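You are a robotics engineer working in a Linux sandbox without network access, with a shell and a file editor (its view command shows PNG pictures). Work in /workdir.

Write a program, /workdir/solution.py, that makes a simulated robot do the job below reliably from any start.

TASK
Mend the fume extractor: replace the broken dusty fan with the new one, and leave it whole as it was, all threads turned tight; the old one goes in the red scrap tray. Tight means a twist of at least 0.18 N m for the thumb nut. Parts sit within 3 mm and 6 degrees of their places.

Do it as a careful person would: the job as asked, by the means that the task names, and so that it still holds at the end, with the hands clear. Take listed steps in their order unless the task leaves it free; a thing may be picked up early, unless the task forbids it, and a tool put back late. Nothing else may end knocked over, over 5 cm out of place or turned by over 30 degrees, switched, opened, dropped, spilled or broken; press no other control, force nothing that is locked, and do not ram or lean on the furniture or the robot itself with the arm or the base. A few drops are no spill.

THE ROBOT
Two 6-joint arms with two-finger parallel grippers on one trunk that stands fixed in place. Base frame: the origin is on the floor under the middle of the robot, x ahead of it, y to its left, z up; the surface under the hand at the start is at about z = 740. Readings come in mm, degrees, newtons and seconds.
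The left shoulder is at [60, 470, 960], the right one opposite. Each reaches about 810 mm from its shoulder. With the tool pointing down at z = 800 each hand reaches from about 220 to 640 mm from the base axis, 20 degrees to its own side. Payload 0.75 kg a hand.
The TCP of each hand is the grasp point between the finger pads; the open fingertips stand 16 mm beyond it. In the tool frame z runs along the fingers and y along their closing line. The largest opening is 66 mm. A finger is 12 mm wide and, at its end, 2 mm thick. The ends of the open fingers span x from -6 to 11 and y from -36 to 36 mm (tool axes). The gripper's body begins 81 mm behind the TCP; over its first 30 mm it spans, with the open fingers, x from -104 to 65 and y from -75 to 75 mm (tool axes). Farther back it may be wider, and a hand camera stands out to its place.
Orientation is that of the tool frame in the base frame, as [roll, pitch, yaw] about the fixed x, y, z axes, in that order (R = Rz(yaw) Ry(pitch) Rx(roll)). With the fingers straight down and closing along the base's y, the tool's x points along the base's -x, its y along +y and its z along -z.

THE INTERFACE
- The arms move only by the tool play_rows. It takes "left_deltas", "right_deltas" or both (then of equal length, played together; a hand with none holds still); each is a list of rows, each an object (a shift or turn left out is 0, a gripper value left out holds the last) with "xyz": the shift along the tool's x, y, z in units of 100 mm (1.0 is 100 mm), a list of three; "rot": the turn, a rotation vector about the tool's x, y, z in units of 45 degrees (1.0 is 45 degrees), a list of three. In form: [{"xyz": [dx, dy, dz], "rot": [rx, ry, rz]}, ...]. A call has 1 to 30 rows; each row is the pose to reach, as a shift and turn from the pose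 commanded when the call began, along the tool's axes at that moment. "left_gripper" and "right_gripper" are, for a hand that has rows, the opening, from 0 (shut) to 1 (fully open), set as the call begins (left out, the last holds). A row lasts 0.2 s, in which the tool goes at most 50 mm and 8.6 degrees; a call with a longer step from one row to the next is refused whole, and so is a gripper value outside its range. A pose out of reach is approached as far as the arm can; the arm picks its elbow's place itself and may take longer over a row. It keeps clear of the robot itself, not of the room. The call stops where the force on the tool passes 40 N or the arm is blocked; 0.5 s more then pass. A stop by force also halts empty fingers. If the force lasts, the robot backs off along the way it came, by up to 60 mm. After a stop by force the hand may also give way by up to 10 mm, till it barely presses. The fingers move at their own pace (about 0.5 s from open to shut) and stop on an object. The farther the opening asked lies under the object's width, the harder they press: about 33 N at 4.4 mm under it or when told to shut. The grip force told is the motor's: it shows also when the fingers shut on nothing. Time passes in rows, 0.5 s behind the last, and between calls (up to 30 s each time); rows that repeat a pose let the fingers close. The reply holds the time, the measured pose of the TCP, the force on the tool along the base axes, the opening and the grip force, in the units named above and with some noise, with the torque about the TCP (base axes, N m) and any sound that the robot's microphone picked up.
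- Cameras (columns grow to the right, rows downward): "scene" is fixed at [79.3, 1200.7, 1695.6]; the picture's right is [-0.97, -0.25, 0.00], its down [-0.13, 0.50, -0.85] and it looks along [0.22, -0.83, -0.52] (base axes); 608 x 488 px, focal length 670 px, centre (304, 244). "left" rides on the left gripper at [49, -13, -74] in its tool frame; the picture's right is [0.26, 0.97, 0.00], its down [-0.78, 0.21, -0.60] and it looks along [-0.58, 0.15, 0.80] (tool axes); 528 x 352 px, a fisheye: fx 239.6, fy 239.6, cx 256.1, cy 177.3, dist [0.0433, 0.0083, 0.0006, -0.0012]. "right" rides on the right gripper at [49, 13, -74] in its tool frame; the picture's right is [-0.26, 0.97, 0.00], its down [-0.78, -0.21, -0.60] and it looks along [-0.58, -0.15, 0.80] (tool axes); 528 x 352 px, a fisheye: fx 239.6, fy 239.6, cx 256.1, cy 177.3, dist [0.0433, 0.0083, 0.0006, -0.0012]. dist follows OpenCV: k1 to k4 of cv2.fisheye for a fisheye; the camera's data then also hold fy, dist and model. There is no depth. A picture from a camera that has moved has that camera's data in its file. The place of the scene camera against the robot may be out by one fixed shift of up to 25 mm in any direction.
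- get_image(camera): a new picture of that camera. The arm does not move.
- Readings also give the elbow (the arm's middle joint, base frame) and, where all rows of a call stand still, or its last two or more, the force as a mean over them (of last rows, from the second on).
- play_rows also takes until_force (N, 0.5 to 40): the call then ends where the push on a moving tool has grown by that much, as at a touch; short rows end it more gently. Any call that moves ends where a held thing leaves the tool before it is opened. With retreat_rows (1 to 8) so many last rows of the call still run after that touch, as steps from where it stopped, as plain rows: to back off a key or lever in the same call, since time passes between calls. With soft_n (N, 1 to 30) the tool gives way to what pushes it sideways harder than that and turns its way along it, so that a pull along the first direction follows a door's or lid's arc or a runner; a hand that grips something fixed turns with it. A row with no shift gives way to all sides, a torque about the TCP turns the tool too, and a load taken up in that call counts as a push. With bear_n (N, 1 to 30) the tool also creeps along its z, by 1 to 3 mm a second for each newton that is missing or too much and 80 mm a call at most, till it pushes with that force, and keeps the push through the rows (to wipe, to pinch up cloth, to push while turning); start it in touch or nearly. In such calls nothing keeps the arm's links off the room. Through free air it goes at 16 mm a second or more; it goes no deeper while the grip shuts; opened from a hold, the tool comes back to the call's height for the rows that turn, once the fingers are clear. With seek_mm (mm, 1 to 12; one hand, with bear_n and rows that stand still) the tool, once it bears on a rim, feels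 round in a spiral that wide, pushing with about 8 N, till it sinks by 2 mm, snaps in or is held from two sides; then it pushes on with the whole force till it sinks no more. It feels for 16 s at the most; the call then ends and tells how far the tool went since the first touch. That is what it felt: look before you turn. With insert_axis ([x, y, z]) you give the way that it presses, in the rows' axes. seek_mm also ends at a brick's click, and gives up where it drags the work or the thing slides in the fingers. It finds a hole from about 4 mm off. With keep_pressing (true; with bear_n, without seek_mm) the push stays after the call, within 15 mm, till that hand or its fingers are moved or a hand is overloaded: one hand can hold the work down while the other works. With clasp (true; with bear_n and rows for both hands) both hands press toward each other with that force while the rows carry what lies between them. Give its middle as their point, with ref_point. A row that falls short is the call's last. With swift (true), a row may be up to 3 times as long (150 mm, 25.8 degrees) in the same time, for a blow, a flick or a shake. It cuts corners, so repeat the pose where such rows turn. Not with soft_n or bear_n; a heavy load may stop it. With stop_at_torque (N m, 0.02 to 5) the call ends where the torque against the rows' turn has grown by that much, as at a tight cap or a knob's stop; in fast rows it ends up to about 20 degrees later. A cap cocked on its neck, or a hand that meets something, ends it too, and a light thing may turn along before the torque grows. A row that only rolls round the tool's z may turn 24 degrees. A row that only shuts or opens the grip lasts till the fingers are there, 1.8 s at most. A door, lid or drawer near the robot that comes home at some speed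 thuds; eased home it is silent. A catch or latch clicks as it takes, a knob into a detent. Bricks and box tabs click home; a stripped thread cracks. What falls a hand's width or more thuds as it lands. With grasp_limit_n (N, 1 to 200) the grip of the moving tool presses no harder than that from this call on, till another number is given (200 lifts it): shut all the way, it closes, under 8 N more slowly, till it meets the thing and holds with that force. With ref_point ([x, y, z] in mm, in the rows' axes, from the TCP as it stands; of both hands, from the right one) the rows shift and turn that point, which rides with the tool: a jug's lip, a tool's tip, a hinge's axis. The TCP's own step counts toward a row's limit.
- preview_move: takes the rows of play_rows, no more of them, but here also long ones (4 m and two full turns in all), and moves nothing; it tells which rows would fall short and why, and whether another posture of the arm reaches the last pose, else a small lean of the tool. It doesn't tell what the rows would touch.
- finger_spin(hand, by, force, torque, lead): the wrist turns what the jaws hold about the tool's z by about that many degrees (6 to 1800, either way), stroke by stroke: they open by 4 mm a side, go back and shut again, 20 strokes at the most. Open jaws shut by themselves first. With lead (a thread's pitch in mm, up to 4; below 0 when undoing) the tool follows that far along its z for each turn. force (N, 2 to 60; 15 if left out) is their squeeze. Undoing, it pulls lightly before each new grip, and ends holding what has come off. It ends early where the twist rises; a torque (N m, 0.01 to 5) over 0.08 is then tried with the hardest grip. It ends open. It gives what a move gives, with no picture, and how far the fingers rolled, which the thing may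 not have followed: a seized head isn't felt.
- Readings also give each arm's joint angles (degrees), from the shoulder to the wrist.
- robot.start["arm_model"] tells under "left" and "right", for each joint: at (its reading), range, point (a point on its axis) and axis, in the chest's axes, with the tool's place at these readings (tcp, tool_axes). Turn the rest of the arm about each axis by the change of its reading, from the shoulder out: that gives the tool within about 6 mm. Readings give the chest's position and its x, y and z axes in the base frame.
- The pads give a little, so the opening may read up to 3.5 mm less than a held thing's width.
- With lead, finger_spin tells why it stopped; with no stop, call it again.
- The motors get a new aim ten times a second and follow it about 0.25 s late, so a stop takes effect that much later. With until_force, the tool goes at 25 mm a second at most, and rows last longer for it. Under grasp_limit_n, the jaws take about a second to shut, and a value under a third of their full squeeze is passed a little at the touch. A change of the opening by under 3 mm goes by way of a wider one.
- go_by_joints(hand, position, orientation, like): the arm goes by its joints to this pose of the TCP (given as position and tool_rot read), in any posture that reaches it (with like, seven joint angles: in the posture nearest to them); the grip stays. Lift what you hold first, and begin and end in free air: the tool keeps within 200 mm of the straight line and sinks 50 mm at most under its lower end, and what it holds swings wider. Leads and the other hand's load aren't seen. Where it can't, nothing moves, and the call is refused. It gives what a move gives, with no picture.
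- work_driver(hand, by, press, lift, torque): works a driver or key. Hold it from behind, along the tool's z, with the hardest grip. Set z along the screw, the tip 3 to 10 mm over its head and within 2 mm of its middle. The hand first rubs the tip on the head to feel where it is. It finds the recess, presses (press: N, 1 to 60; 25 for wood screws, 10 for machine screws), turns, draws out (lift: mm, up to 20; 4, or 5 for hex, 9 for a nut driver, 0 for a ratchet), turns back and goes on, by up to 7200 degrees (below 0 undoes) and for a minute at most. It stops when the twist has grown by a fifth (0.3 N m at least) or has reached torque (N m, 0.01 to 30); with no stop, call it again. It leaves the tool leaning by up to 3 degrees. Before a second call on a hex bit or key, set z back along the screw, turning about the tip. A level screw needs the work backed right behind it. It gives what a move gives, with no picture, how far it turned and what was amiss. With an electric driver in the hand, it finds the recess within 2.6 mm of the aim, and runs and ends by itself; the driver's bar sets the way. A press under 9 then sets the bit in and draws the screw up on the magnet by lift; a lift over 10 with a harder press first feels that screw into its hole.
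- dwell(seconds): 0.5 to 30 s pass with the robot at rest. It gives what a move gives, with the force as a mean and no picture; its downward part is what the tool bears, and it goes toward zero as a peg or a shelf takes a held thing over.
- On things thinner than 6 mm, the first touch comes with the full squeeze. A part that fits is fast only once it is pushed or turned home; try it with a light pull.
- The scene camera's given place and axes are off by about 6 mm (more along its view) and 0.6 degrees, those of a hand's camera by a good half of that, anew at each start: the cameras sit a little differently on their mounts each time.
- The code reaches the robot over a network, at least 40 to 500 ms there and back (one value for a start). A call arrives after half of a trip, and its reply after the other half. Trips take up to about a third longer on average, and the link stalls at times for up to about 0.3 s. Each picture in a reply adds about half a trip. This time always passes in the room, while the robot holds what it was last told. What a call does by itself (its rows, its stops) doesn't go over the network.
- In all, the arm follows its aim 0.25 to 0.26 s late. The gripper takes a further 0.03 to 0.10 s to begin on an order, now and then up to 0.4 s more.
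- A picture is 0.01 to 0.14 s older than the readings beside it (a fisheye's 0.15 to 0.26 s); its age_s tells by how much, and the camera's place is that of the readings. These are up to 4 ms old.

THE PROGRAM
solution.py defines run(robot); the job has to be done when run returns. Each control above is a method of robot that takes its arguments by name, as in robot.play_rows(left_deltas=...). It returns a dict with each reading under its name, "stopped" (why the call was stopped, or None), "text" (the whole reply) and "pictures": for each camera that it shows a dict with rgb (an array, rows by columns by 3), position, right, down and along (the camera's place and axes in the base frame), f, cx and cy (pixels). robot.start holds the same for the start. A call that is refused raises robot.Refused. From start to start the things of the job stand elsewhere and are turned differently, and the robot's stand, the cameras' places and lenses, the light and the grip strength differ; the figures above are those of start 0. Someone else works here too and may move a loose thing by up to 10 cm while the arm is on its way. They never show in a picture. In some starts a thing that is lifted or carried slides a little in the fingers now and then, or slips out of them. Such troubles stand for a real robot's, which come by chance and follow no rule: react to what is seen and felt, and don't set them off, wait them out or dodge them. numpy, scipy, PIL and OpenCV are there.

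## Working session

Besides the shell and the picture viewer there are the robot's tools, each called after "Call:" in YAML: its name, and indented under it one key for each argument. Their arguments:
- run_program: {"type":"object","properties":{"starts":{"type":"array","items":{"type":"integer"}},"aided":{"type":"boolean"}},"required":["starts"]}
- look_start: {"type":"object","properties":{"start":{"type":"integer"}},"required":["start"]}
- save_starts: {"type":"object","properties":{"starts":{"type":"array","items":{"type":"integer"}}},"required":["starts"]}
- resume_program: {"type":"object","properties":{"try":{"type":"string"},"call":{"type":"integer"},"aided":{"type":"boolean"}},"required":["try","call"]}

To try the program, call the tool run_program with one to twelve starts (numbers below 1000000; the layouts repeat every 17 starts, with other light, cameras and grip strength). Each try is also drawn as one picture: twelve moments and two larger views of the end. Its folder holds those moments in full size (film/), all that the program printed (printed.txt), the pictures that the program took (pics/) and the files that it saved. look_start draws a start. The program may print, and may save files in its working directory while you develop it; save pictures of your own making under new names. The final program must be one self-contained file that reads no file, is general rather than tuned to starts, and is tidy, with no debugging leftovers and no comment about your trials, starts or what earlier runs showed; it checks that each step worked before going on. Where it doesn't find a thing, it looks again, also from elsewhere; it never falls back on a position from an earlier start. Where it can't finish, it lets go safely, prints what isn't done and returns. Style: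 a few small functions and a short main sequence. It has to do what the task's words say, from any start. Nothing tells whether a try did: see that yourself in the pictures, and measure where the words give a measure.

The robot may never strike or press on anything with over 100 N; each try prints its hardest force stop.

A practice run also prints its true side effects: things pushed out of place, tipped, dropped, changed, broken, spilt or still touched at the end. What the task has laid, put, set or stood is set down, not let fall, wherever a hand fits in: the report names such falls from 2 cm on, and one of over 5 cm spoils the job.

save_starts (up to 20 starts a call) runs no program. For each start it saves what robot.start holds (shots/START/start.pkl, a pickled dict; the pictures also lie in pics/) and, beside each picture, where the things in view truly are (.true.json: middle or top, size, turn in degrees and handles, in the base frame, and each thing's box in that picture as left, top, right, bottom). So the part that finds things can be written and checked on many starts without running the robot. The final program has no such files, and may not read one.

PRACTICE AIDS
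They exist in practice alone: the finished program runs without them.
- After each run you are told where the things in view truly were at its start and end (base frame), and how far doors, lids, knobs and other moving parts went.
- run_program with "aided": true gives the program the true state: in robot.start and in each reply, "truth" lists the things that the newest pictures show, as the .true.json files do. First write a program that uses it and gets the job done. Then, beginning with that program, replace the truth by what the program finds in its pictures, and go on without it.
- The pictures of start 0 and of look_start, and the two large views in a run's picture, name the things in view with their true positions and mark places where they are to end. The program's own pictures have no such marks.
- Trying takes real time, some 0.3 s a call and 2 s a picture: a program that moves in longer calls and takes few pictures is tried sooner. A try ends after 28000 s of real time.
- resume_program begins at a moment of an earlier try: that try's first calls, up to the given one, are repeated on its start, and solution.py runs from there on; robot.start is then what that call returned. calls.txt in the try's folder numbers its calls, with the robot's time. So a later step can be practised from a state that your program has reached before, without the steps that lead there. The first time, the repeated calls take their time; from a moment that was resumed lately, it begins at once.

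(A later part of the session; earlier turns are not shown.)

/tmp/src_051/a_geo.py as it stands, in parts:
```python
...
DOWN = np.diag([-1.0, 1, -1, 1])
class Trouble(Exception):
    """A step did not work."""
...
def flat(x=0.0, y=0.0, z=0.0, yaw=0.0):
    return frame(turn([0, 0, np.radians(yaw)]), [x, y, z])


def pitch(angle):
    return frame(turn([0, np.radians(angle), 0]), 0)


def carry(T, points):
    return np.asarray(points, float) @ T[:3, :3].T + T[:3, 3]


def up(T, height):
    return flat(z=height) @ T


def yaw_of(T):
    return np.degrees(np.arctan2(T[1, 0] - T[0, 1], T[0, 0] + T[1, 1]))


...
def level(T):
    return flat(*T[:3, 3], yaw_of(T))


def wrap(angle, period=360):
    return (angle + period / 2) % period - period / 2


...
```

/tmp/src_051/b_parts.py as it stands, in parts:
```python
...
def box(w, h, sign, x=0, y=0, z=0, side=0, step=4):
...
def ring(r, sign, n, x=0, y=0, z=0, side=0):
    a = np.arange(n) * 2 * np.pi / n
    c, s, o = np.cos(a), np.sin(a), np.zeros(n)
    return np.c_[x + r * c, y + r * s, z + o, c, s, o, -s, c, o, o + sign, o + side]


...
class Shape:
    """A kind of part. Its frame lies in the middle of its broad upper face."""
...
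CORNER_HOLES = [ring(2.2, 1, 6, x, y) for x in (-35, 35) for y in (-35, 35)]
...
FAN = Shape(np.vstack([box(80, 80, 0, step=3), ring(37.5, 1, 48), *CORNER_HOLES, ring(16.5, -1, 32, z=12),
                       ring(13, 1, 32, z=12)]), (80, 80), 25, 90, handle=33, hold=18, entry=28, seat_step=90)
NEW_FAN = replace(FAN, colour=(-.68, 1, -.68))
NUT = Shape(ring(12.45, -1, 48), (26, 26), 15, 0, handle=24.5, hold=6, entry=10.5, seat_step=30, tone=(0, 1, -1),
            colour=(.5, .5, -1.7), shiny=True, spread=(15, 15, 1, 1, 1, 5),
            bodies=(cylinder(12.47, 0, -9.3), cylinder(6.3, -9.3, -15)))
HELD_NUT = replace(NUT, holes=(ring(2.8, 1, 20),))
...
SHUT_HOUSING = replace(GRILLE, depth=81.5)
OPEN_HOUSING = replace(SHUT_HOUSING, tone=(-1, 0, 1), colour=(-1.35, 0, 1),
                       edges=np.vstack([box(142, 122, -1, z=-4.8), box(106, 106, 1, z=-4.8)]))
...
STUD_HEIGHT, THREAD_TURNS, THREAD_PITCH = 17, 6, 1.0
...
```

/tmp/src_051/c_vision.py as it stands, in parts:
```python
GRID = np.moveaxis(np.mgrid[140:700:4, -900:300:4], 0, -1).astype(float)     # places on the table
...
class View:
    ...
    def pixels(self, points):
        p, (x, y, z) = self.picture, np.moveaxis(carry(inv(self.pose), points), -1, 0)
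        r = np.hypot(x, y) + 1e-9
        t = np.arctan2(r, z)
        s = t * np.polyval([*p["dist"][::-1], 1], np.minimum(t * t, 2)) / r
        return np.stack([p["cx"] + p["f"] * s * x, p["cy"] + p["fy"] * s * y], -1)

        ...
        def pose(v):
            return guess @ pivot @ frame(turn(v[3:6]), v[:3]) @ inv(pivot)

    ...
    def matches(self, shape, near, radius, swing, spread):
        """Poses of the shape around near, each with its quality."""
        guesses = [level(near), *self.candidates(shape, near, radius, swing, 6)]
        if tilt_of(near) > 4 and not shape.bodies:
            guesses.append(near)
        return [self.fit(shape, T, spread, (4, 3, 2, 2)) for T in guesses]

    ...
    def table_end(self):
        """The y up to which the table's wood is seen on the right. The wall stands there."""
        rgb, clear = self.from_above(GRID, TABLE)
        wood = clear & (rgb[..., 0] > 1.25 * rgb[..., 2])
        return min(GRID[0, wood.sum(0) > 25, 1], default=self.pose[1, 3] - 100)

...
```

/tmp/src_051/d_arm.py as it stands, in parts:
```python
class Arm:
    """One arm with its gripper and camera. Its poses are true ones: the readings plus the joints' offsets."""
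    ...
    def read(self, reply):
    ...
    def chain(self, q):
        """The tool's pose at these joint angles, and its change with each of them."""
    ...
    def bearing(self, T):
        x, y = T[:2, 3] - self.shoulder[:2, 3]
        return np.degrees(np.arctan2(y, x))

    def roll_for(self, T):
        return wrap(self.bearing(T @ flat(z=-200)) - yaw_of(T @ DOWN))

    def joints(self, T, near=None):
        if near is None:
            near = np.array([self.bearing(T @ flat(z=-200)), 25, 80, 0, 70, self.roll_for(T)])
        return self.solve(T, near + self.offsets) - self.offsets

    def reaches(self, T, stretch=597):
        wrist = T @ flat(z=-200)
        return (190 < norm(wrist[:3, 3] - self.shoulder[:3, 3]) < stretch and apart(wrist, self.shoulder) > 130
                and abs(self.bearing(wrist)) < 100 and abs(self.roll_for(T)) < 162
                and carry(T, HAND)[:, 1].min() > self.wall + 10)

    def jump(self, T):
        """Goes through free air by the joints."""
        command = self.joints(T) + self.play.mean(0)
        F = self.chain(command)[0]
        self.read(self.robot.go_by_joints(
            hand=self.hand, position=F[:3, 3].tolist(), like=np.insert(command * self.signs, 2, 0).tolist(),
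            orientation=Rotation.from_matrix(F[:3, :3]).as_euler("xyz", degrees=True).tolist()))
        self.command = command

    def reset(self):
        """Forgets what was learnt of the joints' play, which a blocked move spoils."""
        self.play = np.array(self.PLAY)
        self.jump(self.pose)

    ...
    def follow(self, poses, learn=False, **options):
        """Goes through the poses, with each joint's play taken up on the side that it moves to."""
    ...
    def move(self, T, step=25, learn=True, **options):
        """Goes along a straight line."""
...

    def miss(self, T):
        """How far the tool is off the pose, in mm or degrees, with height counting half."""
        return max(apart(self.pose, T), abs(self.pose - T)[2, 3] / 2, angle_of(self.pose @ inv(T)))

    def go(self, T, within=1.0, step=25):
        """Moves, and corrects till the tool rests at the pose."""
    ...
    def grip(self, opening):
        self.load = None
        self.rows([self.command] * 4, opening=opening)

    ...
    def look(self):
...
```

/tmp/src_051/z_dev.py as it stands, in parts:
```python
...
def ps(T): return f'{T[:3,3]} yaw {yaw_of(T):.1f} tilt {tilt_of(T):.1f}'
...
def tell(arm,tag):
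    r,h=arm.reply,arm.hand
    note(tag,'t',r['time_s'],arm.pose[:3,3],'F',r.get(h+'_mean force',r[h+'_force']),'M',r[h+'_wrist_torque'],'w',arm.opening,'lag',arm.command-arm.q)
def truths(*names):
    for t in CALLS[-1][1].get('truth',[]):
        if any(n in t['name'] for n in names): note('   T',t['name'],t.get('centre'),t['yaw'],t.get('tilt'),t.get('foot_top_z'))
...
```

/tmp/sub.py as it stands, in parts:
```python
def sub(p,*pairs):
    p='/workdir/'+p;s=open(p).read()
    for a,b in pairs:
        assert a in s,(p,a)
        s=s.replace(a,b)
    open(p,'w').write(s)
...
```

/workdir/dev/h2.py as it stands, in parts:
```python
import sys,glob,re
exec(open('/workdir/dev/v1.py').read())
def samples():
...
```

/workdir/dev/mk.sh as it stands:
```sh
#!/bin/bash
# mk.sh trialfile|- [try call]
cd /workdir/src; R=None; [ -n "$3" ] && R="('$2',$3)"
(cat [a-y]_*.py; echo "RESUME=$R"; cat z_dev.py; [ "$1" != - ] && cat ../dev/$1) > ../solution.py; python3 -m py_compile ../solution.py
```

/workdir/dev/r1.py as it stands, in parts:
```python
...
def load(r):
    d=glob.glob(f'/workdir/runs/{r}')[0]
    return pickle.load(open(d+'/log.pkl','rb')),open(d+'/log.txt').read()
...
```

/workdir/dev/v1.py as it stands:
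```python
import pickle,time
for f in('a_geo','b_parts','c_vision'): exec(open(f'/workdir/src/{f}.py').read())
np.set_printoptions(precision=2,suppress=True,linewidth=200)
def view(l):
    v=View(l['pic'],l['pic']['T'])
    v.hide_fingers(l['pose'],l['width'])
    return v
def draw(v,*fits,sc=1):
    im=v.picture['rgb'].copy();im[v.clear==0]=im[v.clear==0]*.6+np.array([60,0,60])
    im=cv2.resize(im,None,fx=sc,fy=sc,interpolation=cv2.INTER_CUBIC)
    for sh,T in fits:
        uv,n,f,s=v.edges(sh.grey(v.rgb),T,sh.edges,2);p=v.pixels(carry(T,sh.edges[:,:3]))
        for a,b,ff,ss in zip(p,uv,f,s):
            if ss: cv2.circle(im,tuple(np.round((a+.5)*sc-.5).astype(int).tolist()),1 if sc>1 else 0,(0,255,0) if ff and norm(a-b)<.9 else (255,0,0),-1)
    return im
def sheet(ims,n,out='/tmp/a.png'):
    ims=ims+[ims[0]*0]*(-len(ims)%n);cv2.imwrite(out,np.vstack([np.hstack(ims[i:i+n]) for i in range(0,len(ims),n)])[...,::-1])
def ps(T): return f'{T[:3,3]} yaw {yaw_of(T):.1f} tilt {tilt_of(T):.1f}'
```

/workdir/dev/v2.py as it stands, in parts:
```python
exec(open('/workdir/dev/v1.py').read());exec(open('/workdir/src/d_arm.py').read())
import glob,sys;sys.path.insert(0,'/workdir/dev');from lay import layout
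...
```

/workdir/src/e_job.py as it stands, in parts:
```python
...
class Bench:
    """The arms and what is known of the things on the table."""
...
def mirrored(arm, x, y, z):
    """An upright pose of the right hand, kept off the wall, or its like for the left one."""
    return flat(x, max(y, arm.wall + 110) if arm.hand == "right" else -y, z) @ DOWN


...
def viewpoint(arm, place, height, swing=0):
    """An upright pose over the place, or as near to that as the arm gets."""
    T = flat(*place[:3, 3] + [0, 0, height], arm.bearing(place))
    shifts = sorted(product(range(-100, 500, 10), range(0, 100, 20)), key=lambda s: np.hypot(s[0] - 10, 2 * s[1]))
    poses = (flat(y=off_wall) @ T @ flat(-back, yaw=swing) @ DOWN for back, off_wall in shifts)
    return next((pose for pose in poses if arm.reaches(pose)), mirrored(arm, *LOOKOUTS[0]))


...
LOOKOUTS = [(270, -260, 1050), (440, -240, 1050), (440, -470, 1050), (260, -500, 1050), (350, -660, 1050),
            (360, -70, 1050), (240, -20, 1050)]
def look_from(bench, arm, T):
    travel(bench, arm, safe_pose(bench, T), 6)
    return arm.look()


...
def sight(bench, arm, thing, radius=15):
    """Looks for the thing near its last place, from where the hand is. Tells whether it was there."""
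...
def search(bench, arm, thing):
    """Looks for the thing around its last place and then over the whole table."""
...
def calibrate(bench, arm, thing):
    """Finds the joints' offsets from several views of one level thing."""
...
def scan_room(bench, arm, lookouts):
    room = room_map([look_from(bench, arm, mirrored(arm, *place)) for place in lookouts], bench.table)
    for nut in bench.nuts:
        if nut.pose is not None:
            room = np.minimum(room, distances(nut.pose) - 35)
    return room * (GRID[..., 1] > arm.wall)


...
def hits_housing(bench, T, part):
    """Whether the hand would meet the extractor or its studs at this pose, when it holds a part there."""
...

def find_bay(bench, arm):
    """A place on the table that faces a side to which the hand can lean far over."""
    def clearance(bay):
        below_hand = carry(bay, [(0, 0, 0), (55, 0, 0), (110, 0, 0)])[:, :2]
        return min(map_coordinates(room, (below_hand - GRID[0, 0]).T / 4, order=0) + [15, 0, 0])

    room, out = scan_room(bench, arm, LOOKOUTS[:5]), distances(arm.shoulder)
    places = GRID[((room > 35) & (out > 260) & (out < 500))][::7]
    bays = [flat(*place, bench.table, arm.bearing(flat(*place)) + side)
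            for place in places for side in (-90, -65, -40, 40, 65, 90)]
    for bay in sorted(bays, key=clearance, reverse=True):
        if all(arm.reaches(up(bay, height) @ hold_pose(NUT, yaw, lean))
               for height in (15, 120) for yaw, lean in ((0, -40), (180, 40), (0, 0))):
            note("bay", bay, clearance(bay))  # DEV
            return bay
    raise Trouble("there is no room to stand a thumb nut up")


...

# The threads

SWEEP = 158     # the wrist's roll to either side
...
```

```bash
cd /workdir; cat > dev/f0.py <<'E'

def rebuild(robot, start, offsets=None, table=None, wall=None):
    now = robot.start
    robot.start = pickle.load(open(f'/workdir/shots/{start}/start.pkl', 'rb'))
    bench = Bench(robot); arm = bench.right
    r = robot.dwell(seconds=.5)
    for a in (bench.left, arm):
        a.read(r); a.reset()
    if offsets is not None: arm.offsets, bench.table, arm.wall = np.array(offsets), table, wall
    return bench, arm
def state220(bench):
    t = bench.table
    bench.housing.shape = OPEN_HOUSING; bench.housing.pose = flat(319, -271, t + 81.5, -49)
    for th, p in ((bench.filter, (556, -515, t + 10.5, 2)), (bench.grille, (293, -659, t + 4, -120)), (bench.nuts[0], (485, -649, t + 15, 0)),
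                  (bench.nuts[1], (273, -464, t + 15, 0)), (bench.old_fan, (314, -22, t + 29, -34)), (bench.tray, (318, -29, t + 30, 57)), (bench.new_fan, (380, -380, t + 150, 0))):
        th.pose, th.fitted = flat(*p), False
    bench.new_fan.lost = True
    for n in bench.nuts: n.undone = THREAD_TURNS
E
cat dev/f0.py > dev/f1.py; cat >> dev/f1.py <<'E'
def trial(robot):
    bench, arm = rebuild(robot, 220); state220(bench)
    arm.jump(mirrored(arm, *LOOKOUTS[0]))
    calibrate(bench, arm, bench.housing)
    bench.table = bench.housing.pose[2, 3] - SHUT_HOUSING.depth
    arm.wall = look_from(bench, arm, mirrored(arm, *LOOKOUTS[0])).table_end()
    print(list(arm.offsets), bench.table, arm.wall, ps(bench.housing.pose))
    P = flat(516, -430, bench.table + 37)
    for h, sw, back in ((250, 0, 0), (110, 0, 0), (60, 0, 0), (40, 90, 30), (40, -90, 30), (30, 0, 60)):
        look_from(bench, arm, viewpoint(arm, P @ flat(yaw=sw) @ flat(-back), h, sw)); truths('fan')
    for p in LOOKOUTS: look_from(bench, arm, mirrored(arm, *p))
    look_from(bench, arm, viewpoint(arm, P, 110))
    print(COUNT)
E
dev/mk.sh f1.py; tail -2 runs/052_start220/calls.txt
```

```text
555 918.9 s play_rows
556 920.3 s play_rows
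```

Call:
resume_program:
  try: "052_start220"
  call: 556
  aided: true

```text
start 220: the program ran to its end; ended at 1016 s after 66 calls; force stops 0; side effects: none; picture: runs/054_start220/film.png
truly, at the start (base frame, mm): extractor housing middle [320.0, -270.0, 789.0], turned -48.0 degrees; new fan middle [400.0, -507.0, 758.0], turned -71.0 degrees; carbon filter middle [320.0, -270.0, 805.0], turned -48.0 degrees; extractor grille middle [320.0, -270.0, 828.0], turned -48.0 degrees; thumb nut middle [278.0, -224.0, 829.0], turned -48.0 degrees; thumb nut middle [361.0, -316.0, 829.0], turned -48.0 degrees; scrap top [318.0, -29.0, 744.0], turned 57.0 degrees; yellow plug middle [334.0, 410.0, 746.0], turned -90.0 degrees; wiring chart middle [644.0, 590.0, 906.0], turned -90.0 degrees; green plug middle [334.0, 296.0, 746.0], turned -90.0 degrees
truly, at the end (base frame, mm): extractor housing middle [319.0, -271.0, 789.0], turned -49.0 degrees; new fan middle [516.0, -430.0, 758.0], turned -175.0 degrees; carbon filter middle [556.0, -515.0, 752.0], turned 2.0 degrees; extractor grille middle [293.0, -659.0, 750.0], turned -120.0 degrees; thumb nut middle [485.0, -649.0, 747.0], turned -123.0 degrees; thumb nut middle [273.0, -464.0, 747.0], turned -60.0 degrees; broken dusty fan middle [314.0, -22.0, 762.0], turned -34.0 degrees; scrap top [318.0, -29.0, 744.0], turned 57.0 degrees; safety goggles middle [680.0, -667.0, 777.0], turned -105.0 degrees; yellow plug middle [334.0, 410.0, 746.0], turned -90.0 degrees; leaflet middle [623.0, -130.0, 873.0], turned -97.0 degrees; green plug middle [334.0, 296.0, 746.0], turned -90.0 degrees; wiring chart middle [644.0, 590.0, 906.0], turned -90.0 degrees
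[np.float64(0.12829335029723996), np.float64(-0.06557067876864285), np.float64(-0.23027887427061197), np.float64(-0.21112930811956068), np.float64(-0.174274248171802), np.float64(0.5310179166750668)] 739.9249104423519 -832.0 [ 320.64 -271.    821.42] yaw -48.9 tilt 0.0
[66]
```

```bash
cd /workdir; cat runs/054_start220/log.txt | cut -c1-200; python3 - <<'E'
exec(open('/workdir/dev/v1.py').read())
L=pickle.load(open('/workdir/runs/054_start220/log.pkl','rb'))
print([l['call'] for l in L])
ims=[]
for l in L[6:12]:
    im=l['pic']['rgb'].copy();cv2.putText(im,str(l['call']),(5,20),0,.6,(255,255,0),2);ims.append(im)
sheet(ims,3)
E
```

```text
[0] mount right [-1.    0.2   1.79] 0.86
[0] mount left [-6.22 -2.76  2.48] 0.99
[7]   see extractor [ 318.02 -272.49  819.53] -49 1 0.94; [ 318.02 -272.49  819.53] -49 1 0.94;
[7] calibrate [   0.18   -0.44    0.23   -0.3    -0.36   -0.    319.39 -272.06  820.99  -48.25] 0.04 0.02
[10]   see extractor [ 318.63 -271.59  821.14] -48 0 0.93; [ 318.63 -271.59  821.14] -48 0 0.93;
[10] calibrate [   0.22   -0.13   -0.03   -0.36   -0.36    0.96  320.75 -271.58  820.71  -49.16] 0.32 0.32
[13]   see extractor [ 320.24 -271.4   820.95] -49 0 0.95; [ 320.24 -271.4   820.95] -49 0 0.95;
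[13] calibrate [   0.18   -0.08   -0.1    -0.3    -0.29    0.55  320.47 -271.24  820.86  -48.82] 0.72 0.51
[16]   see extractor [ 319.75 -270.63  820.97] -49 1 0.97; [ 319.75 -270.63  820.97] -49 1 0.97;
[16] calibrate [   0.1    -0.12   -0.19   -0.17   -0.23    0.24  320.51 -270.64  821.47  -48.68] 4.64 1.94
[20]   see extractor [ 321.01 -271.66  821.76] -49 0 0.91; [ 321.02 -271.65  821.75] -49 0 0.91;
[20] calibrate [   0.13   -0.07   -0.23   -0.21   -0.17    0.53  320.64 -271.    821.42  -48.91] 7.28 2.09
[26]    T new fan [516.0, -430.0, 758.0] -175.00 180 [740.0, 777.0]
[26]    T broken dusty fan [314.0, -22.0, 762.0] -34.00 0 [744.0, 781.0]
[29]    T new fan [516.0, -430.0, 758.0] -175.00 180 [740.0, 777.0]
[31]    T new fan [516.0, -430.0, 758.0] -175.00 180 [740.0, 777.0]
[34]    T new fan [516.0, -430.0, 758.0] -175.00 180 [740.0, 777.0]
[38]    T new fan [516.0, -430.0, 758.0] -175.00 180 [740.0, 777.0]
[41]    T new fan [516.0, -430.0, 758.0] -175.00 180 [740.0, 777.0]
[66] cpu 6.37
[7, 10, 13, 16, 20, 23, 26, 29, 31, 34, 38, 41, 44, 47, 50, 53, 56, 59, 63, 66]
```

View /tmp/a.png

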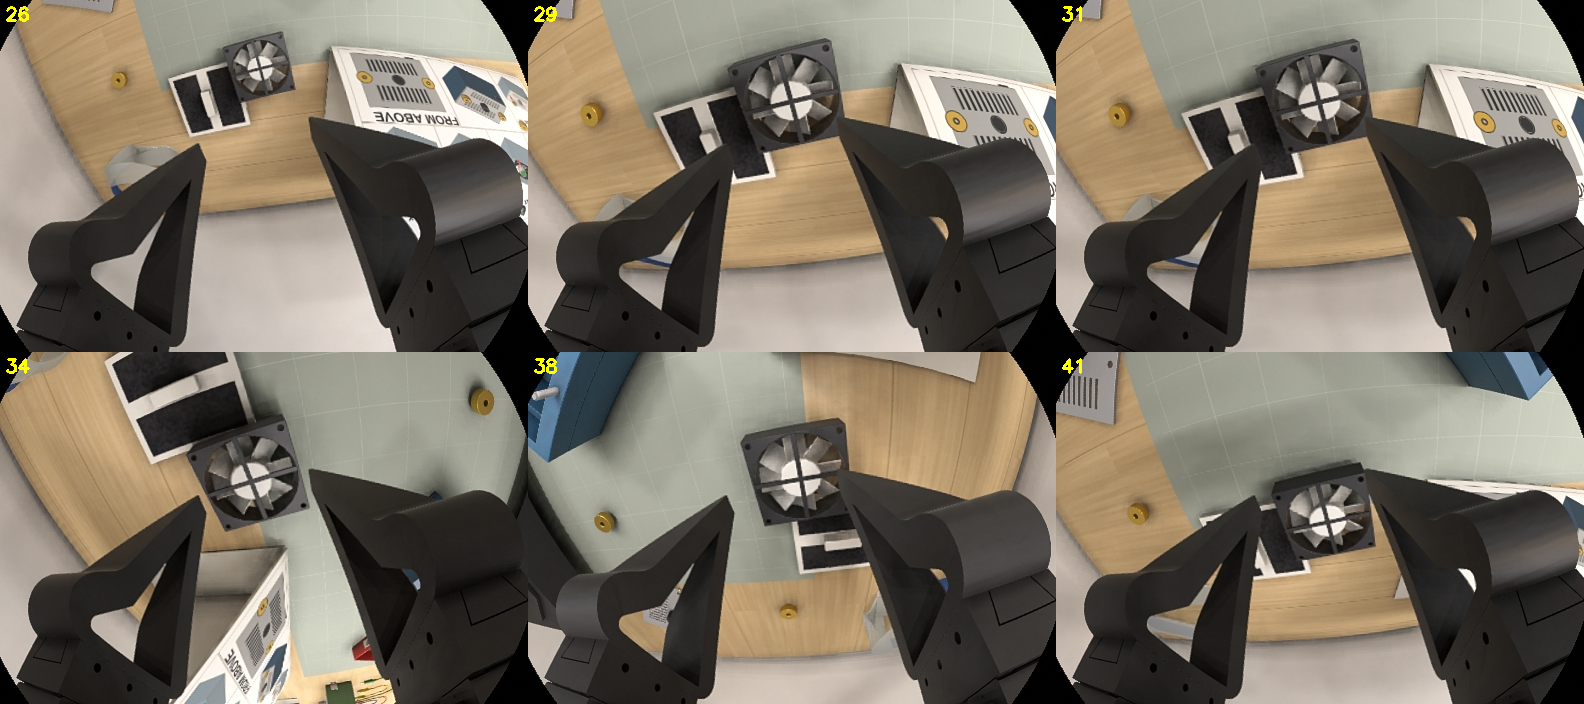

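```bash
cd /workdir; cat > dev/f2.py <<'E'
exec(open('/workdir/dev/v1.py').read())
from glob import glob
L={l['call']:l for l in pickle.load(open('/workdir/runs/054_start220/log.pkl','rb'))}
P=flat(516,-430,777,5)
RIM=Shape(np.vstack([box(80,80,0,step=3),ring(37.5,1,48),*CORNER_HOLES]),(80,80),37,90)
ims=[]
for c in (29,34,38):
    v=view(L[c]);T,q=max(v.matches(RIM,P,15,10,(8,8,5,3,3,5)),key=lambda m:m[1]);print(c,ps(T),q)
    g=np.moveaxis(np.mgrid[-50:50:.2,-50:50:.2],0,-1)
    uv=v.pixels(carry(T,np.dstack([g,g[...,:1]*0]))).astype(np.float32)
    im=cv2.remap(L[c]['pic']['rgb'],uv,None,cv2.INTER_CUBIC);im=np.uint8(255*(im/255)**.7);ims.append(im)
sheet(ims,3)
E
python3 dev/f2.py
```

```text
29 [ 517.38 -430.12  776.59] yaw 5.3 tilt 0.4 0.7125
34 [ 516.8  -429.63  776.33] yaw 5.3 tilt 1.2 0.8579545454545454
38 [ 517.84 -430.68  776.58] yaw 5.4 tilt 0.4 0.7517241379310344
```

View /tmp/a.png

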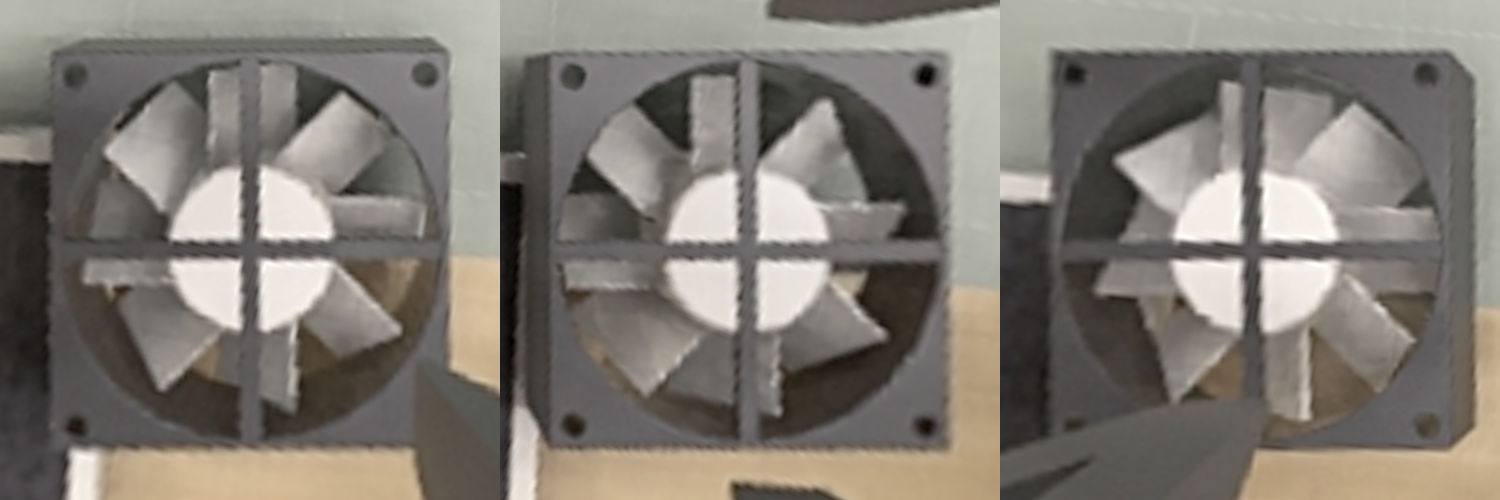

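```bash
cd /workdir; cat > dev/f3.py <<'E'
import pickle
for f in('a_geo','b_parts','c_vision','d_arm','e_job'): exec(open(f'/workdir/src/{f}.py').read())
np.set_printoptions(precision=1,suppress=True,linewidth=200)
def note(*a): pass
class R: start=pickle.load(open('/workdir/shots/220/start.pkl','rb')); Refused=KeyError
arm=Arm(R,'right')
def scoop_pose(side, angle, roll, back=0):
    return side @ flat(back - 40) @ pitch(-angle) @ flat(80) @ pitch(angle + 45) @ flat(-33, 0, 4, roll) @ DOWN
if __name__=='__main__':
  m=R.start['arm_model']['right'];print(m['range']);print(arm.points,arm.axes,arm.tool)
  for d in (250,350,456,550):
    for yaw in (180,165,150,135,120,90,45,0):
        s=flat(60+d,-470,740,yaw);out=[]
        for h in (0,60,150):
          T=up(scoop_pose(s,9,90),h)
          q=arm.joints(T)
          out.append(f'{q} {arm.roll_for(T):.0f} {int(arm.reaches(T))}')
        print(d,yaw,*out)
E
python3 dev/f3.py
```

```text
[[-175.0, 175.0], [-104.0, 70.0], [0.0, 0.0], [2.0, 178.0], [-175.0, 175.0], [-105.0, 126.0], [-175.0, 175.0]]
[[  60.  -469.9  912. ]
 [  60.  -469.9  960. ]
 [ -15.1 -507.8 1254. ]
 [ 163.4 -417.7 1250.7]
 [ 252.6 -372.7 1249. ]
 [ 251.9 -373.1 1144.3]] [[ 0.   0.   1. ]
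 [-0.5  0.9  0. ]
 [-0.5  0.9  0. ]
 [ 0.9  0.5 -0. ]
 [-0.5  0.9 -0. ]
 [-0.  -0.  -1. ]] [[  -1.    -0.    -0.   251.3]
 [  -0.     1.    -0.  -373.5]
 [   0.    -0.    -1.  1049.3]
 [   0.     0.     0.     1. ]]
250 180 [ -0.1  25.5 172.5  -0.1 -63.   89.9] 90 0 [ -0.1 -11.3 173.7  -0.2 -27.5  90.1] 90 0 [ -0.1 -46.  164.1   0.4  16.8  89.5] 90 0
250 165 [  23.3   23.4  170.  -148.2   56.   279.9] 128 0 [  23.3   -8.9  171.1 -125.7   32.5  249.5] 128 0 [ 23.3 -41.1 162.3 -54.   32.7 168.3] 128 0
250 150 [  35.5   21.   164.  -118.8   47.2  276.1] 156 0 [ 35.5  -3.9 164.8 -94.1  40.1 242.5] 156 0 [ 35.5 -31.2 157.5 -58.4  49.1 193.9] 156 0
250 135 [ 39.4  20.7 156.3 -92.6  44.8 265.8] 175 0 [ 39.5   1.3 157.  -74.3  47.  239.7] 175 0 [ 39.5 -21.3 150.9 -54.6  59.7 207.4] 175 0
250 120 [  39.1   22.1  148.1  -71.8   47.3 -103.2] -171 0 [  39.1    6.3  148.7  -60.2   53.6 -121.3] -171 0 [  39.1  -12.8  143.5  -49.    67.8 -143.9] -171 0
250 90 [  32.6   27.   132.   -44.5   58.3 -110.7] -147 1 [  32.6   15.3  132.5  -40.5   66.7 -119.3] -147 1 [  32.6    0.8  128.3  -37.1   81.3 -131.5] -147 1
250 45 [  17.3   34.6  113.   -20.    74.8 -105. ] -118 1 [  17.3   25.4  113.4  -19.4   83.1 -108. ] -118 1 [  17.3   14.   109.7  -19.4   97.3 -113. ] -118 1
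250 0 [ -0.   37.8 105.6  -0.   81.6 -90. ] -90 1 [ -0.   29.2 106.   -0.   89.8 -90.1] -90 1 [ -0.   18.8 102.3  -0.  103.9 -90.1] -90 1
350 180 [ -0.   21.  153.8  -0.1 -39.9  90. ] 90 1 [ -0.    2.9 154.4  -0.2 -22.3  90.1] 90 1 [ -0.  -18.5 148.7   0.9   4.8  89. ] 90 1
350 165 [  11.9   21.3  151.9 -149.6   39.   265.2] 117 1 [  11.9    4.   152.5 -133.    25.8  245.7] 117 1 [ 11.9 -16.5 147.  -68.1  20.1 176.5] 117 1
350 150 [  20.6   22.5  146.7 -119.4   38.8  256.6] 141 1 [  20.6    7.1  147.2 -100.3   33.7  233. ] 141 1 [ 20.6 -11.4 142.2 -66.1  36.7 191.8] 141 1
350 135 [ 25.4  24.6 139.3 -92.7  41.8 246.8] 160 1 [ 25.4  11.3 139.7 -78.6  42.8 227.9] 160 1 [ 25.4  -4.9 135.2 -59.9  50.3 201.1] 160 1
350 120 [ 27.1  27.6 130.6 -72.   47.9 240. ] 177 0 [ 27.1  16.1 131.  -63.4  52.2 226.6] 177 0 [ 27.1   1.9 126.9 -53.2  61.9 208. ] 177 0
350 90 [  24.5   35.1  111.9  -45.6   64.3 -123.4] -155 1 [  24.5   25.9  112.3  -43.    70.6 -130. ] -155 1 [  24.5   14.8  108.6  -40.6   81.7 -140.2] -155 1
350 45 [  13.7   46.1   87.   -21.6   87.6 -112.3] -121 1 [  13.7   38.7   87.4  -21.6   94.1 -114.9] -121 1 [  13.7   30.    83.6  -22.5  105.7 -119.7] -121 1
350 0 [ -0.   51.2  76.1  -0.   97.7 -90.1] -90 1 [ -0.   44.2  76.5  -0.  104.2 -90.1] -90 1 [ -0.   36.3  72.4  -0.1 116.2 -90.1] -90 1
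456 180 [ -0.   27.  132.1  -0.2 -24.1  90.1] 90 1 [ -0.   15.3 132.5  -0.3 -12.8  90.2] 90 1 [ -0.    0.8 128.4   0.6   5.9  89.3] 90 1
456 165 [   7.8   27.7  130.3 -141.2   25.8  250.6] 113 1 [   7.8   16.2  130.8 -120.6   18.5  228.5] 113 1 [  7.8   2.1 126.6 -62.3  17.9 167.6] 113 1
456 150 [  14.1   29.6  125.2 -108.    31.1  235.1] 134 1 [ 14.1  18.9 125.7 -90.6  29.4 215. ] 134 1 [ 14.1   5.8 121.7 -62.9  33.5 182.8] 134 1
456 135 [ 18.2  32.7 117.5 -83.3  39.4 225.8] 153 1 [ 18.2  23.  117.9 -72.6  41.4 211.8] 153 1 [ 18.2  11.1 114.2 -58.1  48.  191.4] 153 1
456 120 [ 20.2  36.8 107.9 -66.   49.7 221.7] 170 0 [ 20.2  28.  108.3 -60.1  53.5 212.1] 170 0 [ 20.2  17.3 104.6 -52.4  61.5 198. ] 170 0
456 90 [  19.3   47.1   85.   -44.4   72.5 -137.3] -161 1 [  19.3   39.8   85.3  -43.1   77.5 -142.3] -161 1 [  19.3   31.2   81.5  -42.    86.7 -150.8] -161 1
456 45 [  11.2   66.6   43.9  -24.4  107.7 -123.2] -124 1 [  11.2   60.3   44.6  -25.3  112.7 -125.7] -124 1 [  11.2   55.2   37.2  -28.3  123.9 -132.1] -124 1
456 0 [ -0.   75.8  24.8  -0.1 124.4 -90.1] -90 0 [ -0.   84.3  -3.7  -0.1 144.4 -90.1] -90 0 [ -0.   75.   -1.7  -0.1 151.6 -90.1] -90 0
550 180 [ -0.   35.7 110.5  -0.3 -11.2  90.2] 90 1 [ -0.   26.7 110.9  -1.3  -2.6  91.2] 90 1 [ -0.   15.7 107.2   0.3  12.1  89.7] 90 1
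550 165 [   5.9   36.5  108.6 -118.6   16.7  224.7] 111 1 [  5.9  27.7 109.  -89.   14.6 194. ] 111 1 [  5.9  16.9 105.3 -45.7  20.6 148.9] 111 1
550 150 [ 11.   38.9 103.1 -88.3  27.6 209.5] 131 1 [ 11.   30.5 103.5 -73.5  28.9 192.8] 131 1 [ 11.   20.3  99.9 -53.5  35.2 169.3] 131 1
550 135 [ 14.5  42.8  94.4 -70.4  40.2 205.1] 149 1 [ 14.5  35.   94.8 -62.8  43.2 194.9] 149 1 [ 14.5  25.6  91.1 -52.3  50.3 179.7] 149 1
550 120 [ 16.4  48.1  82.8 -58.2  53.9 204.6] 166 0 [ 16.4  40.9  83.2 -54.4  57.7 197.7] 166 0 [ 16.4  32.5  79.3 -49.1  65.3 186.7] 166 0
550 90 [  16.2   64.3   48.5  -43.    84.6 -152.8] -164 0 [  16.2   58.    49.1  -42.8   88.8 -156.7] -164 0 [  16.2   52.3   42.7  -43.3   97.7 -164.9] -164 0
550 45 [   9.7   77.5   20.   -23.1  118.6 -127.3] -125 0 [   9.7   72.4   20.   -23.7  123.2 -129.1] -125 0 [   9.7   64.7   20.1  -23.8  129.8 -131.3] -125 0
550 0 [ -0.   76.5  20.   -0.  125.1 -90.1] -90 0 [ -0.   71.7  20.   -0.  129.6 -90.1] -90 0 [ -0.   64.5  20.2  -0.  135.5 -90.1] -90 0
```

```bash
cd /workdir; python3 - <<'E'
exec(open('/tmp/sub.py').read())
sub('src/b_parts.py',('''NEW_FAN = replace(FAN, colour=(-.68, 1, -.68))
''','''NEW_FAN = replace(FAN, colour=(-.68, 1, -.68))
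FAN_BACK = Shape(np.vstack([box(80, 80, 0, step=3), ring(37.5, 1, 48), *CORNER_HOLES, ring(16.5, -1, 32, z=-2),
                            box(72, 4, 0, step=2), box(4, 72, 0, step=2)]), (80, 80), 37, 90, handle=25)
'''))
sub('src/d_arm.py',('''        if near is None:
            near = np.array([self.bearing(T @ flat(z=-200)), 25, 80, 0, 70, self.roll_for(T)])
''','''        if near is None:
            usual = np.array([self.bearing(T @ flat(z=-200)), 25, 80, 0, 70, self.roll_for(T)])
            near = self.q if self.miss(T) < 30 else usual
'''),
('''    def jump(self, T):
        """Goes through free air by the joints."""
        command = self.joints(T) + self.play.mean(0)
''','''    def jump(self, T, near=None):
        """Goes through free air by the joints."""
        command = self.joints(T, near) + self.play.mean(0)
'''),
('''    def miss(self, T):''','''    def swing(self, goal):
        """Goes evenly to these joint angles."""
        self.follow([(self.chain(q + self.offsets)[0], q) for q in np.linspace(self.q, goal, 13)[1:]])

    def miss(self, T):'''))
sub('src/e_job.py',('''# The threads
''','''# A fan that lies upside down

def scoop_pose(side, rise, roll=90, back=0):
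    """The open hand, leaning over the side, with its lower finger under the fan's edge when that is tipped up so far."""
    return side @ flat(back - 40) @ pitch(-rise) @ flat(80) @ pitch(rise + 45) @ flat(-33, 0, 4, roll) @ DOWN


def leaning_joints(arm, T):
    """Of the two sets of joint angles for the pose, that with the forearm rolled less."""
    q = arm.joints(T)
    return wrap(q + [0, 0, 0, 180, -2 * q[4], 180] if abs(wrap(q[3])) > 90 else q)


def lifted(arm, q):
    """The joint angles with the wrist drawn up and back, but not bent anew."""
    T = arm.chain(q + arm.offsets)[0]
    return np.r_[arm.joints(flat(*-60 * T[:2, 2], 120) @ T, q)[:3], q[3:]]


def open_side(bench, arm, fan):
    """The place under the fan, facing that side of it over which the hand can best lean."""
    def serves(side):
        poses = [scoop_pose(side, rise, roll) for rise in (9, 31) for roll in (90, -90)]
        return all(abs(leaning_joints(arm, T)[5]) < 165 and arm.within_reach(T) and not hits_housing(bench, T, side)
                   for T in poses)

    room = scan_room(bench, arm, LOOKOUTS[:5])
    sides = [up(level(fan.pose), -FAN_BACK.depth) @ flat(yaw=yaw) for yaw in range(0, 360, 90)]
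    note("sides", *[(round(yaw_of(s)), serves(s), clearance(room, s @ flat(75))) for s in sides])  # DEV
    if sides := list(filter(serves, sides)):
        return max(sides, key=lambda side: clearance(room, side @ flat(75)))
    raise Trouble(f"the {fan.name} is out of reach")


def turn_over(bench, arm, fan):
    """Scoops up an edge of the fan, takes it there, and lays it back with the wrist rolled half round."""
    side = open_side(bench, arm, fan)
    hover, seen = leaning_joints(arm, up(scoop_pose(side, 9, back=15), 30)), level(fan.pose)
    arm.grip(66)
    arm.jump(arm.chain(lifted(arm, hover) + arm.offsets)[0], lifted(arm, hover))
    try:
        arm.swing(hover)
        tell(arm, "hover")  # DEV
        if not sight(bench, arm, fan):
            raise Trouble(f"the {fan.name} is not where it was")
        side = level(fan.pose) @ inv(seen) @ side
        arm.go(scoop_pose(side, 9, back=15), 1.5, 5)
        tell(arm, "down"); arm.look()  # DEV
        for rise in (9, 20, 31):
            arm.move(scoop_pose(side, rise, back=-3), 3, False)
            tell(arm, "scoop"); arm.look(); truths(fan.name)  # DEV
        arm.grip(0)
        tell(arm, "shut"); arm.look(); truths(fan.name)  # DEV
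        if abs(arm.opening - FAN_BACK.handle) > 5:
            arm.grip(66)
            raise Trouble(f"the fingers missed the {fan.name}")
        low, half = arm.q, [0, 0, 0, 0, 0, -180 * np.sign(arm.q[5])]
        for q in (lifted(arm, low), lifted(arm, low) + half, low + half):
            arm.swing(q)
            tell(arm, "swung"); arm.look(); truths(fan.name)  # DEV
        arm.grip(66)
        tell(arm, "open"); arm.look(); truths(fan.name)  # DEV
        for rise, back in ((20, 0), (9, 0), (9, 20)):
            arm.move(scoop_pose(side, rise, -90, back), 3, False)
            tell(arm, "lay"); arm.look(); truths(fan.name)  # DEV
        arm.move(up(arm.pose, 30), 5)
    finally:
        arm.swing(lifted(arm, arm.q))
        arm.jump(viewpoint(arm, side, 250))


# The threads
'''),
('''def find_bay(bench, arm):
    """A place on the table that faces a side to which the hand can lean far over."""
    def clearance(bay):
        below_hand = carry(bay, [(0, 0, 0), (55, 0, 0), (110, 0, 0)])[:, :2]
        return min(map_coordinates(room, (below_hand - GRID[0, 0]).T / 4, order=0) + [15, 0, 0])

''','''def clearance(room, place):
    """How much room there is under a hand that leans over to the side which the place faces."""
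    below_hand = carry(place, [(0, 0, 0), (55, 0, 0), (110, 0, 0)])[:, :2]
    return min(map_coordinates(room, (below_hand - GRID[0, 0]).T / 4, order=0) + [15, 0, 0])


def find_bay(bench, arm):
    """A place on the table that faces a side to which the hand can lean far over."""
'''),
('sorted(bays, key=clearance, reverse=True)','sorted(bays, key=lambda bay: -clearance(room, bay))'),
('note("bay", bay, clearance(bay))','note("bay", bay, clearance(room, bay))'),
('arm.within_reach(T)','arm.reaches(T, roll=180)'))
sub('src/d_arm.py',('def reaches(self, T, stretch=597):','def reaches(self, T, stretch=597, roll=162):'),('abs(self.roll_for(T)) < 162','abs(self.roll_for(T)) < roll'))
E
cat dev/f0.py > dev/f1.py; cat >> dev/f1.py <<'E'
def trial(robot):
    bench, arm = rebuild(robot, 220, [.128,-.066,-.23,-.211,-.174,.531], 739.9, -832.); state220(bench)
    fan = bench.new_fan
    fan.shape = FAN_BACK
    search(bench, arm, fan)
    turn_over(bench, arm, fan)
    fan.shape = NEW_FAN
    search(bench, arm, fan); truths('fan')
    print(COUNT)
E
dev/mk.sh f1.py; tail -2 runs/054_start220/calls.txt; sed -n '/^def close_on/,/^def lift/p' src/e_job.py
```

```text
621 1015.5 s dwell
622 1015.6 s get_image
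def close_on(arm, thing, T):
    """Goes down to the pose and shuts the fingers, and checks that the thing is between them."""
    arm.go(T, 1.2, 7)
    note("  grip at", (arm.pose - T)[:3, 3], arm.command - arm.q)  # DEV
    if arm.miss(T) > 3:
        raise Trouble(f"the hand did not get to the {thing.name}")
    arm.grip(0)
    if abs(arm.opening - thing.shape.handle) > 3.5:
        thing.lost = not thing.fitted
        raise Trouble(f"the fingers missed the {thing.name}")
    grasp = inv(thing.pose) @ arm.pose
    thing.grasp = grasp @ flat(y=inv(grasp)[1, 3])      # The fingers centre what they hold.


def lift(bench, arm, thing):
```

Call:
resume_program:
  try: "052_start220"
  call: 556
  aided: true

```text
start 220: the program ran to its end; ended at 1030 s after 80 calls; force stops 1, the hardest at 50 N; side effects: none; picture: runs/055_start220/film.png
truly, at the start (base frame, mm): extractor housing middle [320.0, -270.0, 789.0], turned -48.0 degrees; new fan middle [400.0, -507.0, 758.0], turned -71.0 degrees; carbon filter middle [320.0, -270.0, 805.0], turned -48.0 degrees; extractor grille middle [320.0, -270.0, 828.0], turned -48.0 degrees; thumb nut middle [278.0, -224.0, 829.0], turned -48.0 degrees; thumb nut middle [361.0, -316.0, 829.0], turned -48.0 degrees; scrap top [318.0, -29.0, 744.0], turned 57.0 degrees; yellow plug middle [334.0, 410.0, 746.0], turned -90.0 degrees; wiring chart middle [644.0, 590.0, 906.0], turned -90.0 degrees; green plug middle [334.0, 296.0, 746.0], turned -90.0 degrees
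truly, at the end (base frame, mm): extractor housing middle [319.0, -271.0, 789.0], turned -49.0 degrees; new fan middle [542.0, -433.0, 764.0], turned 176.0 degrees; carbon filter middle [560.0, -519.0, 752.0], turned 1.0 degrees; extractor grille middle [293.0, -659.0, 750.0], turned -120.0 degrees; thumb nut middle [485.0, -649.0, 747.0], turned -123.0 degrees; thumb nut middle [273.0, -464.0, 747.0], turned -60.0 degrees; broken dusty fan middle [314.0, -22.0, 762.0], turned -34.0 degrees; scrap top [318.0, -29.0, 744.0], turned 57.0 degrees; safety goggles middle [680.0, -667.0, 777.0], turned -105.0 degrees; leaflet middle [623.0, -130.0, 873.0], turned -97.0 degrees; yellow plug middle [334.0, 410.0, 746.0], turned -90.0 degrees; green plug middle [334.0, 296.0, 746.0], turned -90.0 degrees; wiring chart middle [644.0, 590.0, 906.0], turned -90.0 degrees
[80]
```

```bash
cd /workdir; cat runs/055_start220/log.txt | cut -c1-220; python3 - <<'E'
exec(open('/workdir/dev/v1.py').read())
L=pickle.load(open('/workdir/runs/055_start220/log.pkl','rb'))
print([l['call'] for l in L])
ims=[]
for l in L[8:]:
    im=cv2.resize(l['pic']['rgb'],(400,267));cv2.putText(im,str(l['call']),(5,20),0,.6,(255,255,0),2);ims.append(im)
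sheet(ims,4)
E
```

```text
[0] mount right [-1.    0.2   1.79] 0.86
[0] mount left [-6.22 -2.76  2.48] 0.99
[6]   see new fan [ 511.84 -429.39  783.74] 5 3 0.81; [ 511.62 -429.29  783.83] 5 3 0.74;
[9]   see new fan [ 515.54 -430.98  779.87] 5 3 0.71; [ 515.66 -430.99  779.72] 5 2 0.70;
[12]   see new fan [ 517.13 -430.3   776.77] 5 0 0.79; [ 515.95 -430.31  777.78] 6 2 0.57;
[27] sides (5, False, np.float64(0.0)) (95, True, np.float64(0.0)) (-175, True, np.float64(26.1310068623117)) (-85, True, np.float64(0.0))
[30] hover t 964.20 [ 483.85 -431.4   808.78] F [-3.8, 0.4, 1.2] M [-0.02, -0.02, -0.05] w 65.90 lag [ 0.    0.02 -0.69  0.33 -0.28 -0.28]
[32]   see new fan [ 519.21 -428.51  776.04] 5 1 0.71; [ 519.21 -428.51  776.04] 5 1 0.71;
[33] down t 967.70 [ 485.73 -431.23  777.07] F [-3.9, -0.4, 4.3] M [-0.02, 0.16, -0.04] w 66.20 lag [-0.01 -0.04 -0.61  0.4  -0.59 -0.46]
[36]   >> play_rows ['stopped in row 5 (right hand): the force on the tool passed its limit at 50 N (the readings are from after the stop); the commanded pose is now the measured one']
[37] scoop t 971.10 [ 489.74 -431.55  776.89] F [-1.3, -1.0, 0.7] M [0.02, -0.12, 0.01] w 66.00 lag [ 0.1  -0.62 -0.47 -0.1   0.04  0.07]
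[39]    T new fan [516.0, -430.0, 758.0] -175.00 180 [740.0, 777.0]
[40] scoop t 974.60 [ 503.5  -429.45  784.86] F [-1.1, -0.1, -3.4] M [0.0, 0.08, 0.0] w 65.90 lag [ 0.05 -2.04 -0.81  0.06 -0.03  0.08]
[42]    T new fan [523.0, -429.0, 760.0] -175.00 174 [737.0, 783.0]
[43] scoop t 978.10 [ 510.75 -428.78  799.14] F [-1.5, 0.4, -4.0] M [0.01, -0.11, 0.02] w 65.90 lag [-0.05 -2.   -0.77 -0.08 -0.01 -0.07]
[45]    T new fan [531.0, -427.0, 764.0] -175.00 159 [729.0, 800.0]
[46] shut t 981.00 [ 512.24 -428.77  800.85] F [-0.53, -0.09, -1.05] M [0.01, -0.02, -0.02] w 26.20 lag [ 0.03 -1.89 -0.61  0.36  0.03 -0.51]
[48]    T new fan [544.0, -425.0, 768.0] -173.00 148 [730.0, 805.0]
[49] swung t 985.30 [ 515.07 -429.54  976.89] F [4.2, -0.2, -2.8] M [-0.02, -0.07, 0.02] w 26.20 lag [ 0.13 -2.04  0.13  0.94 -0.15 -0.86]
[51]    T new fan [556.0, -425.0, 958.0] -173.00 168 [931.0, 984.0]
[52] swung t 992.00 [ 513.97 -428.24  976.99] F [4.2, 0.1, -4.1] M [0.0, -0.08, 0.04] w 26.10 lag [ 0.11 -1.89 -0.11  1.09 -0.24 -0.83]
[54]    T new fan [554.0, -428.0, 955.0] -177.00 38 [914.0, 995.0]
[55] swung t 996.30 [ 520.37 -426.45  814.33] F [-5.9, -1.3, 14.2] M [-0.13, -0.31, -0.05] w 24.20 lag [-0.15  1.13 -0.1  -0.38  0.1   0.6 ]
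[57]    T new fan [557.0, -434.0, 785.0] 167.00 44 [739.0, 832.0]
[58] open t 1000.30 [ 521.37 -426.35  814.24] F [-1.31, -0.25, -0.12] M [0.01, -0.09, -0.01] w 65.90 lag [-0.2   0.99  0.07 -0.72  0.17  1.11]
[60]    T new fan [549.0, -433.0, 779.0] 171.00 28 [739.0, 820.0]
[61] lay t 1004.20 [ 507.06 -430.45  793.31] F [1.6, 0.9, 1.0] M [0.06, 0.11, -0.02] w 65.90 lag [-0.09 -0.24  0.01 -0.58  0.05  0.73]
[63]    T new fan [542.0, -433.0, 764.0] 176.00 8 [740.0, 788.0]
[64] lay t 1007.30 [ 504.1  -430.81  777.75] F [1.5, -0.5, 0.7] M [-0.01, 0.13, 0.01] w 65.90 lag [ 0.   -0.47  0.18 -0.2   0.21  0.2 ]
[66]    T new fan [542.0, -433.0, 764.0] 176.00 8 [740.0, 788.0]
[67] lay t 1010.80 [ 485.92 -432.12  777.38] F [5.3, -0.1, -1.6] M [-0.01, 0.05, 0.01] w 65.60 lag [-0.04 -1.82  0.61 -0.62 -0.14  0.38]
[69]    T new fan [542.0, -433.0, 764.0] 176.00 8 [740.0, 788.0]
[74]   see new fan [ 543.13 -431.71  769.74] -4 8 0.83; [ 542.51 -431.62  771.12] -4 8 0.75;
[77]   see new fan [ 542.5  -432.24  771.79] -4 9 0.83; [ 542.5  -432.24  771.79] -4 9 0.83;
[80]   see new fan [ 543.67 -431.41  770.18] -4 8 0.77; [ 543.66 -431.41  770.19] -4 9 0.76;
[80]    T new fan [542.0, -433.0, 764.0] 176.00 8 [740.0, 788.0]
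[80]    T broken dusty fan [314.0, -22.0, 762.0] -34.00 0 [744.0, 781.0]
[80] cpu 10.39
[6, 9, 12, 15, 18, 21, 24, 27, 32, 35, 39, 42, 45, 48, 51, 54, 57, 60, 63, 66, 69, 74, 77, 80]
```

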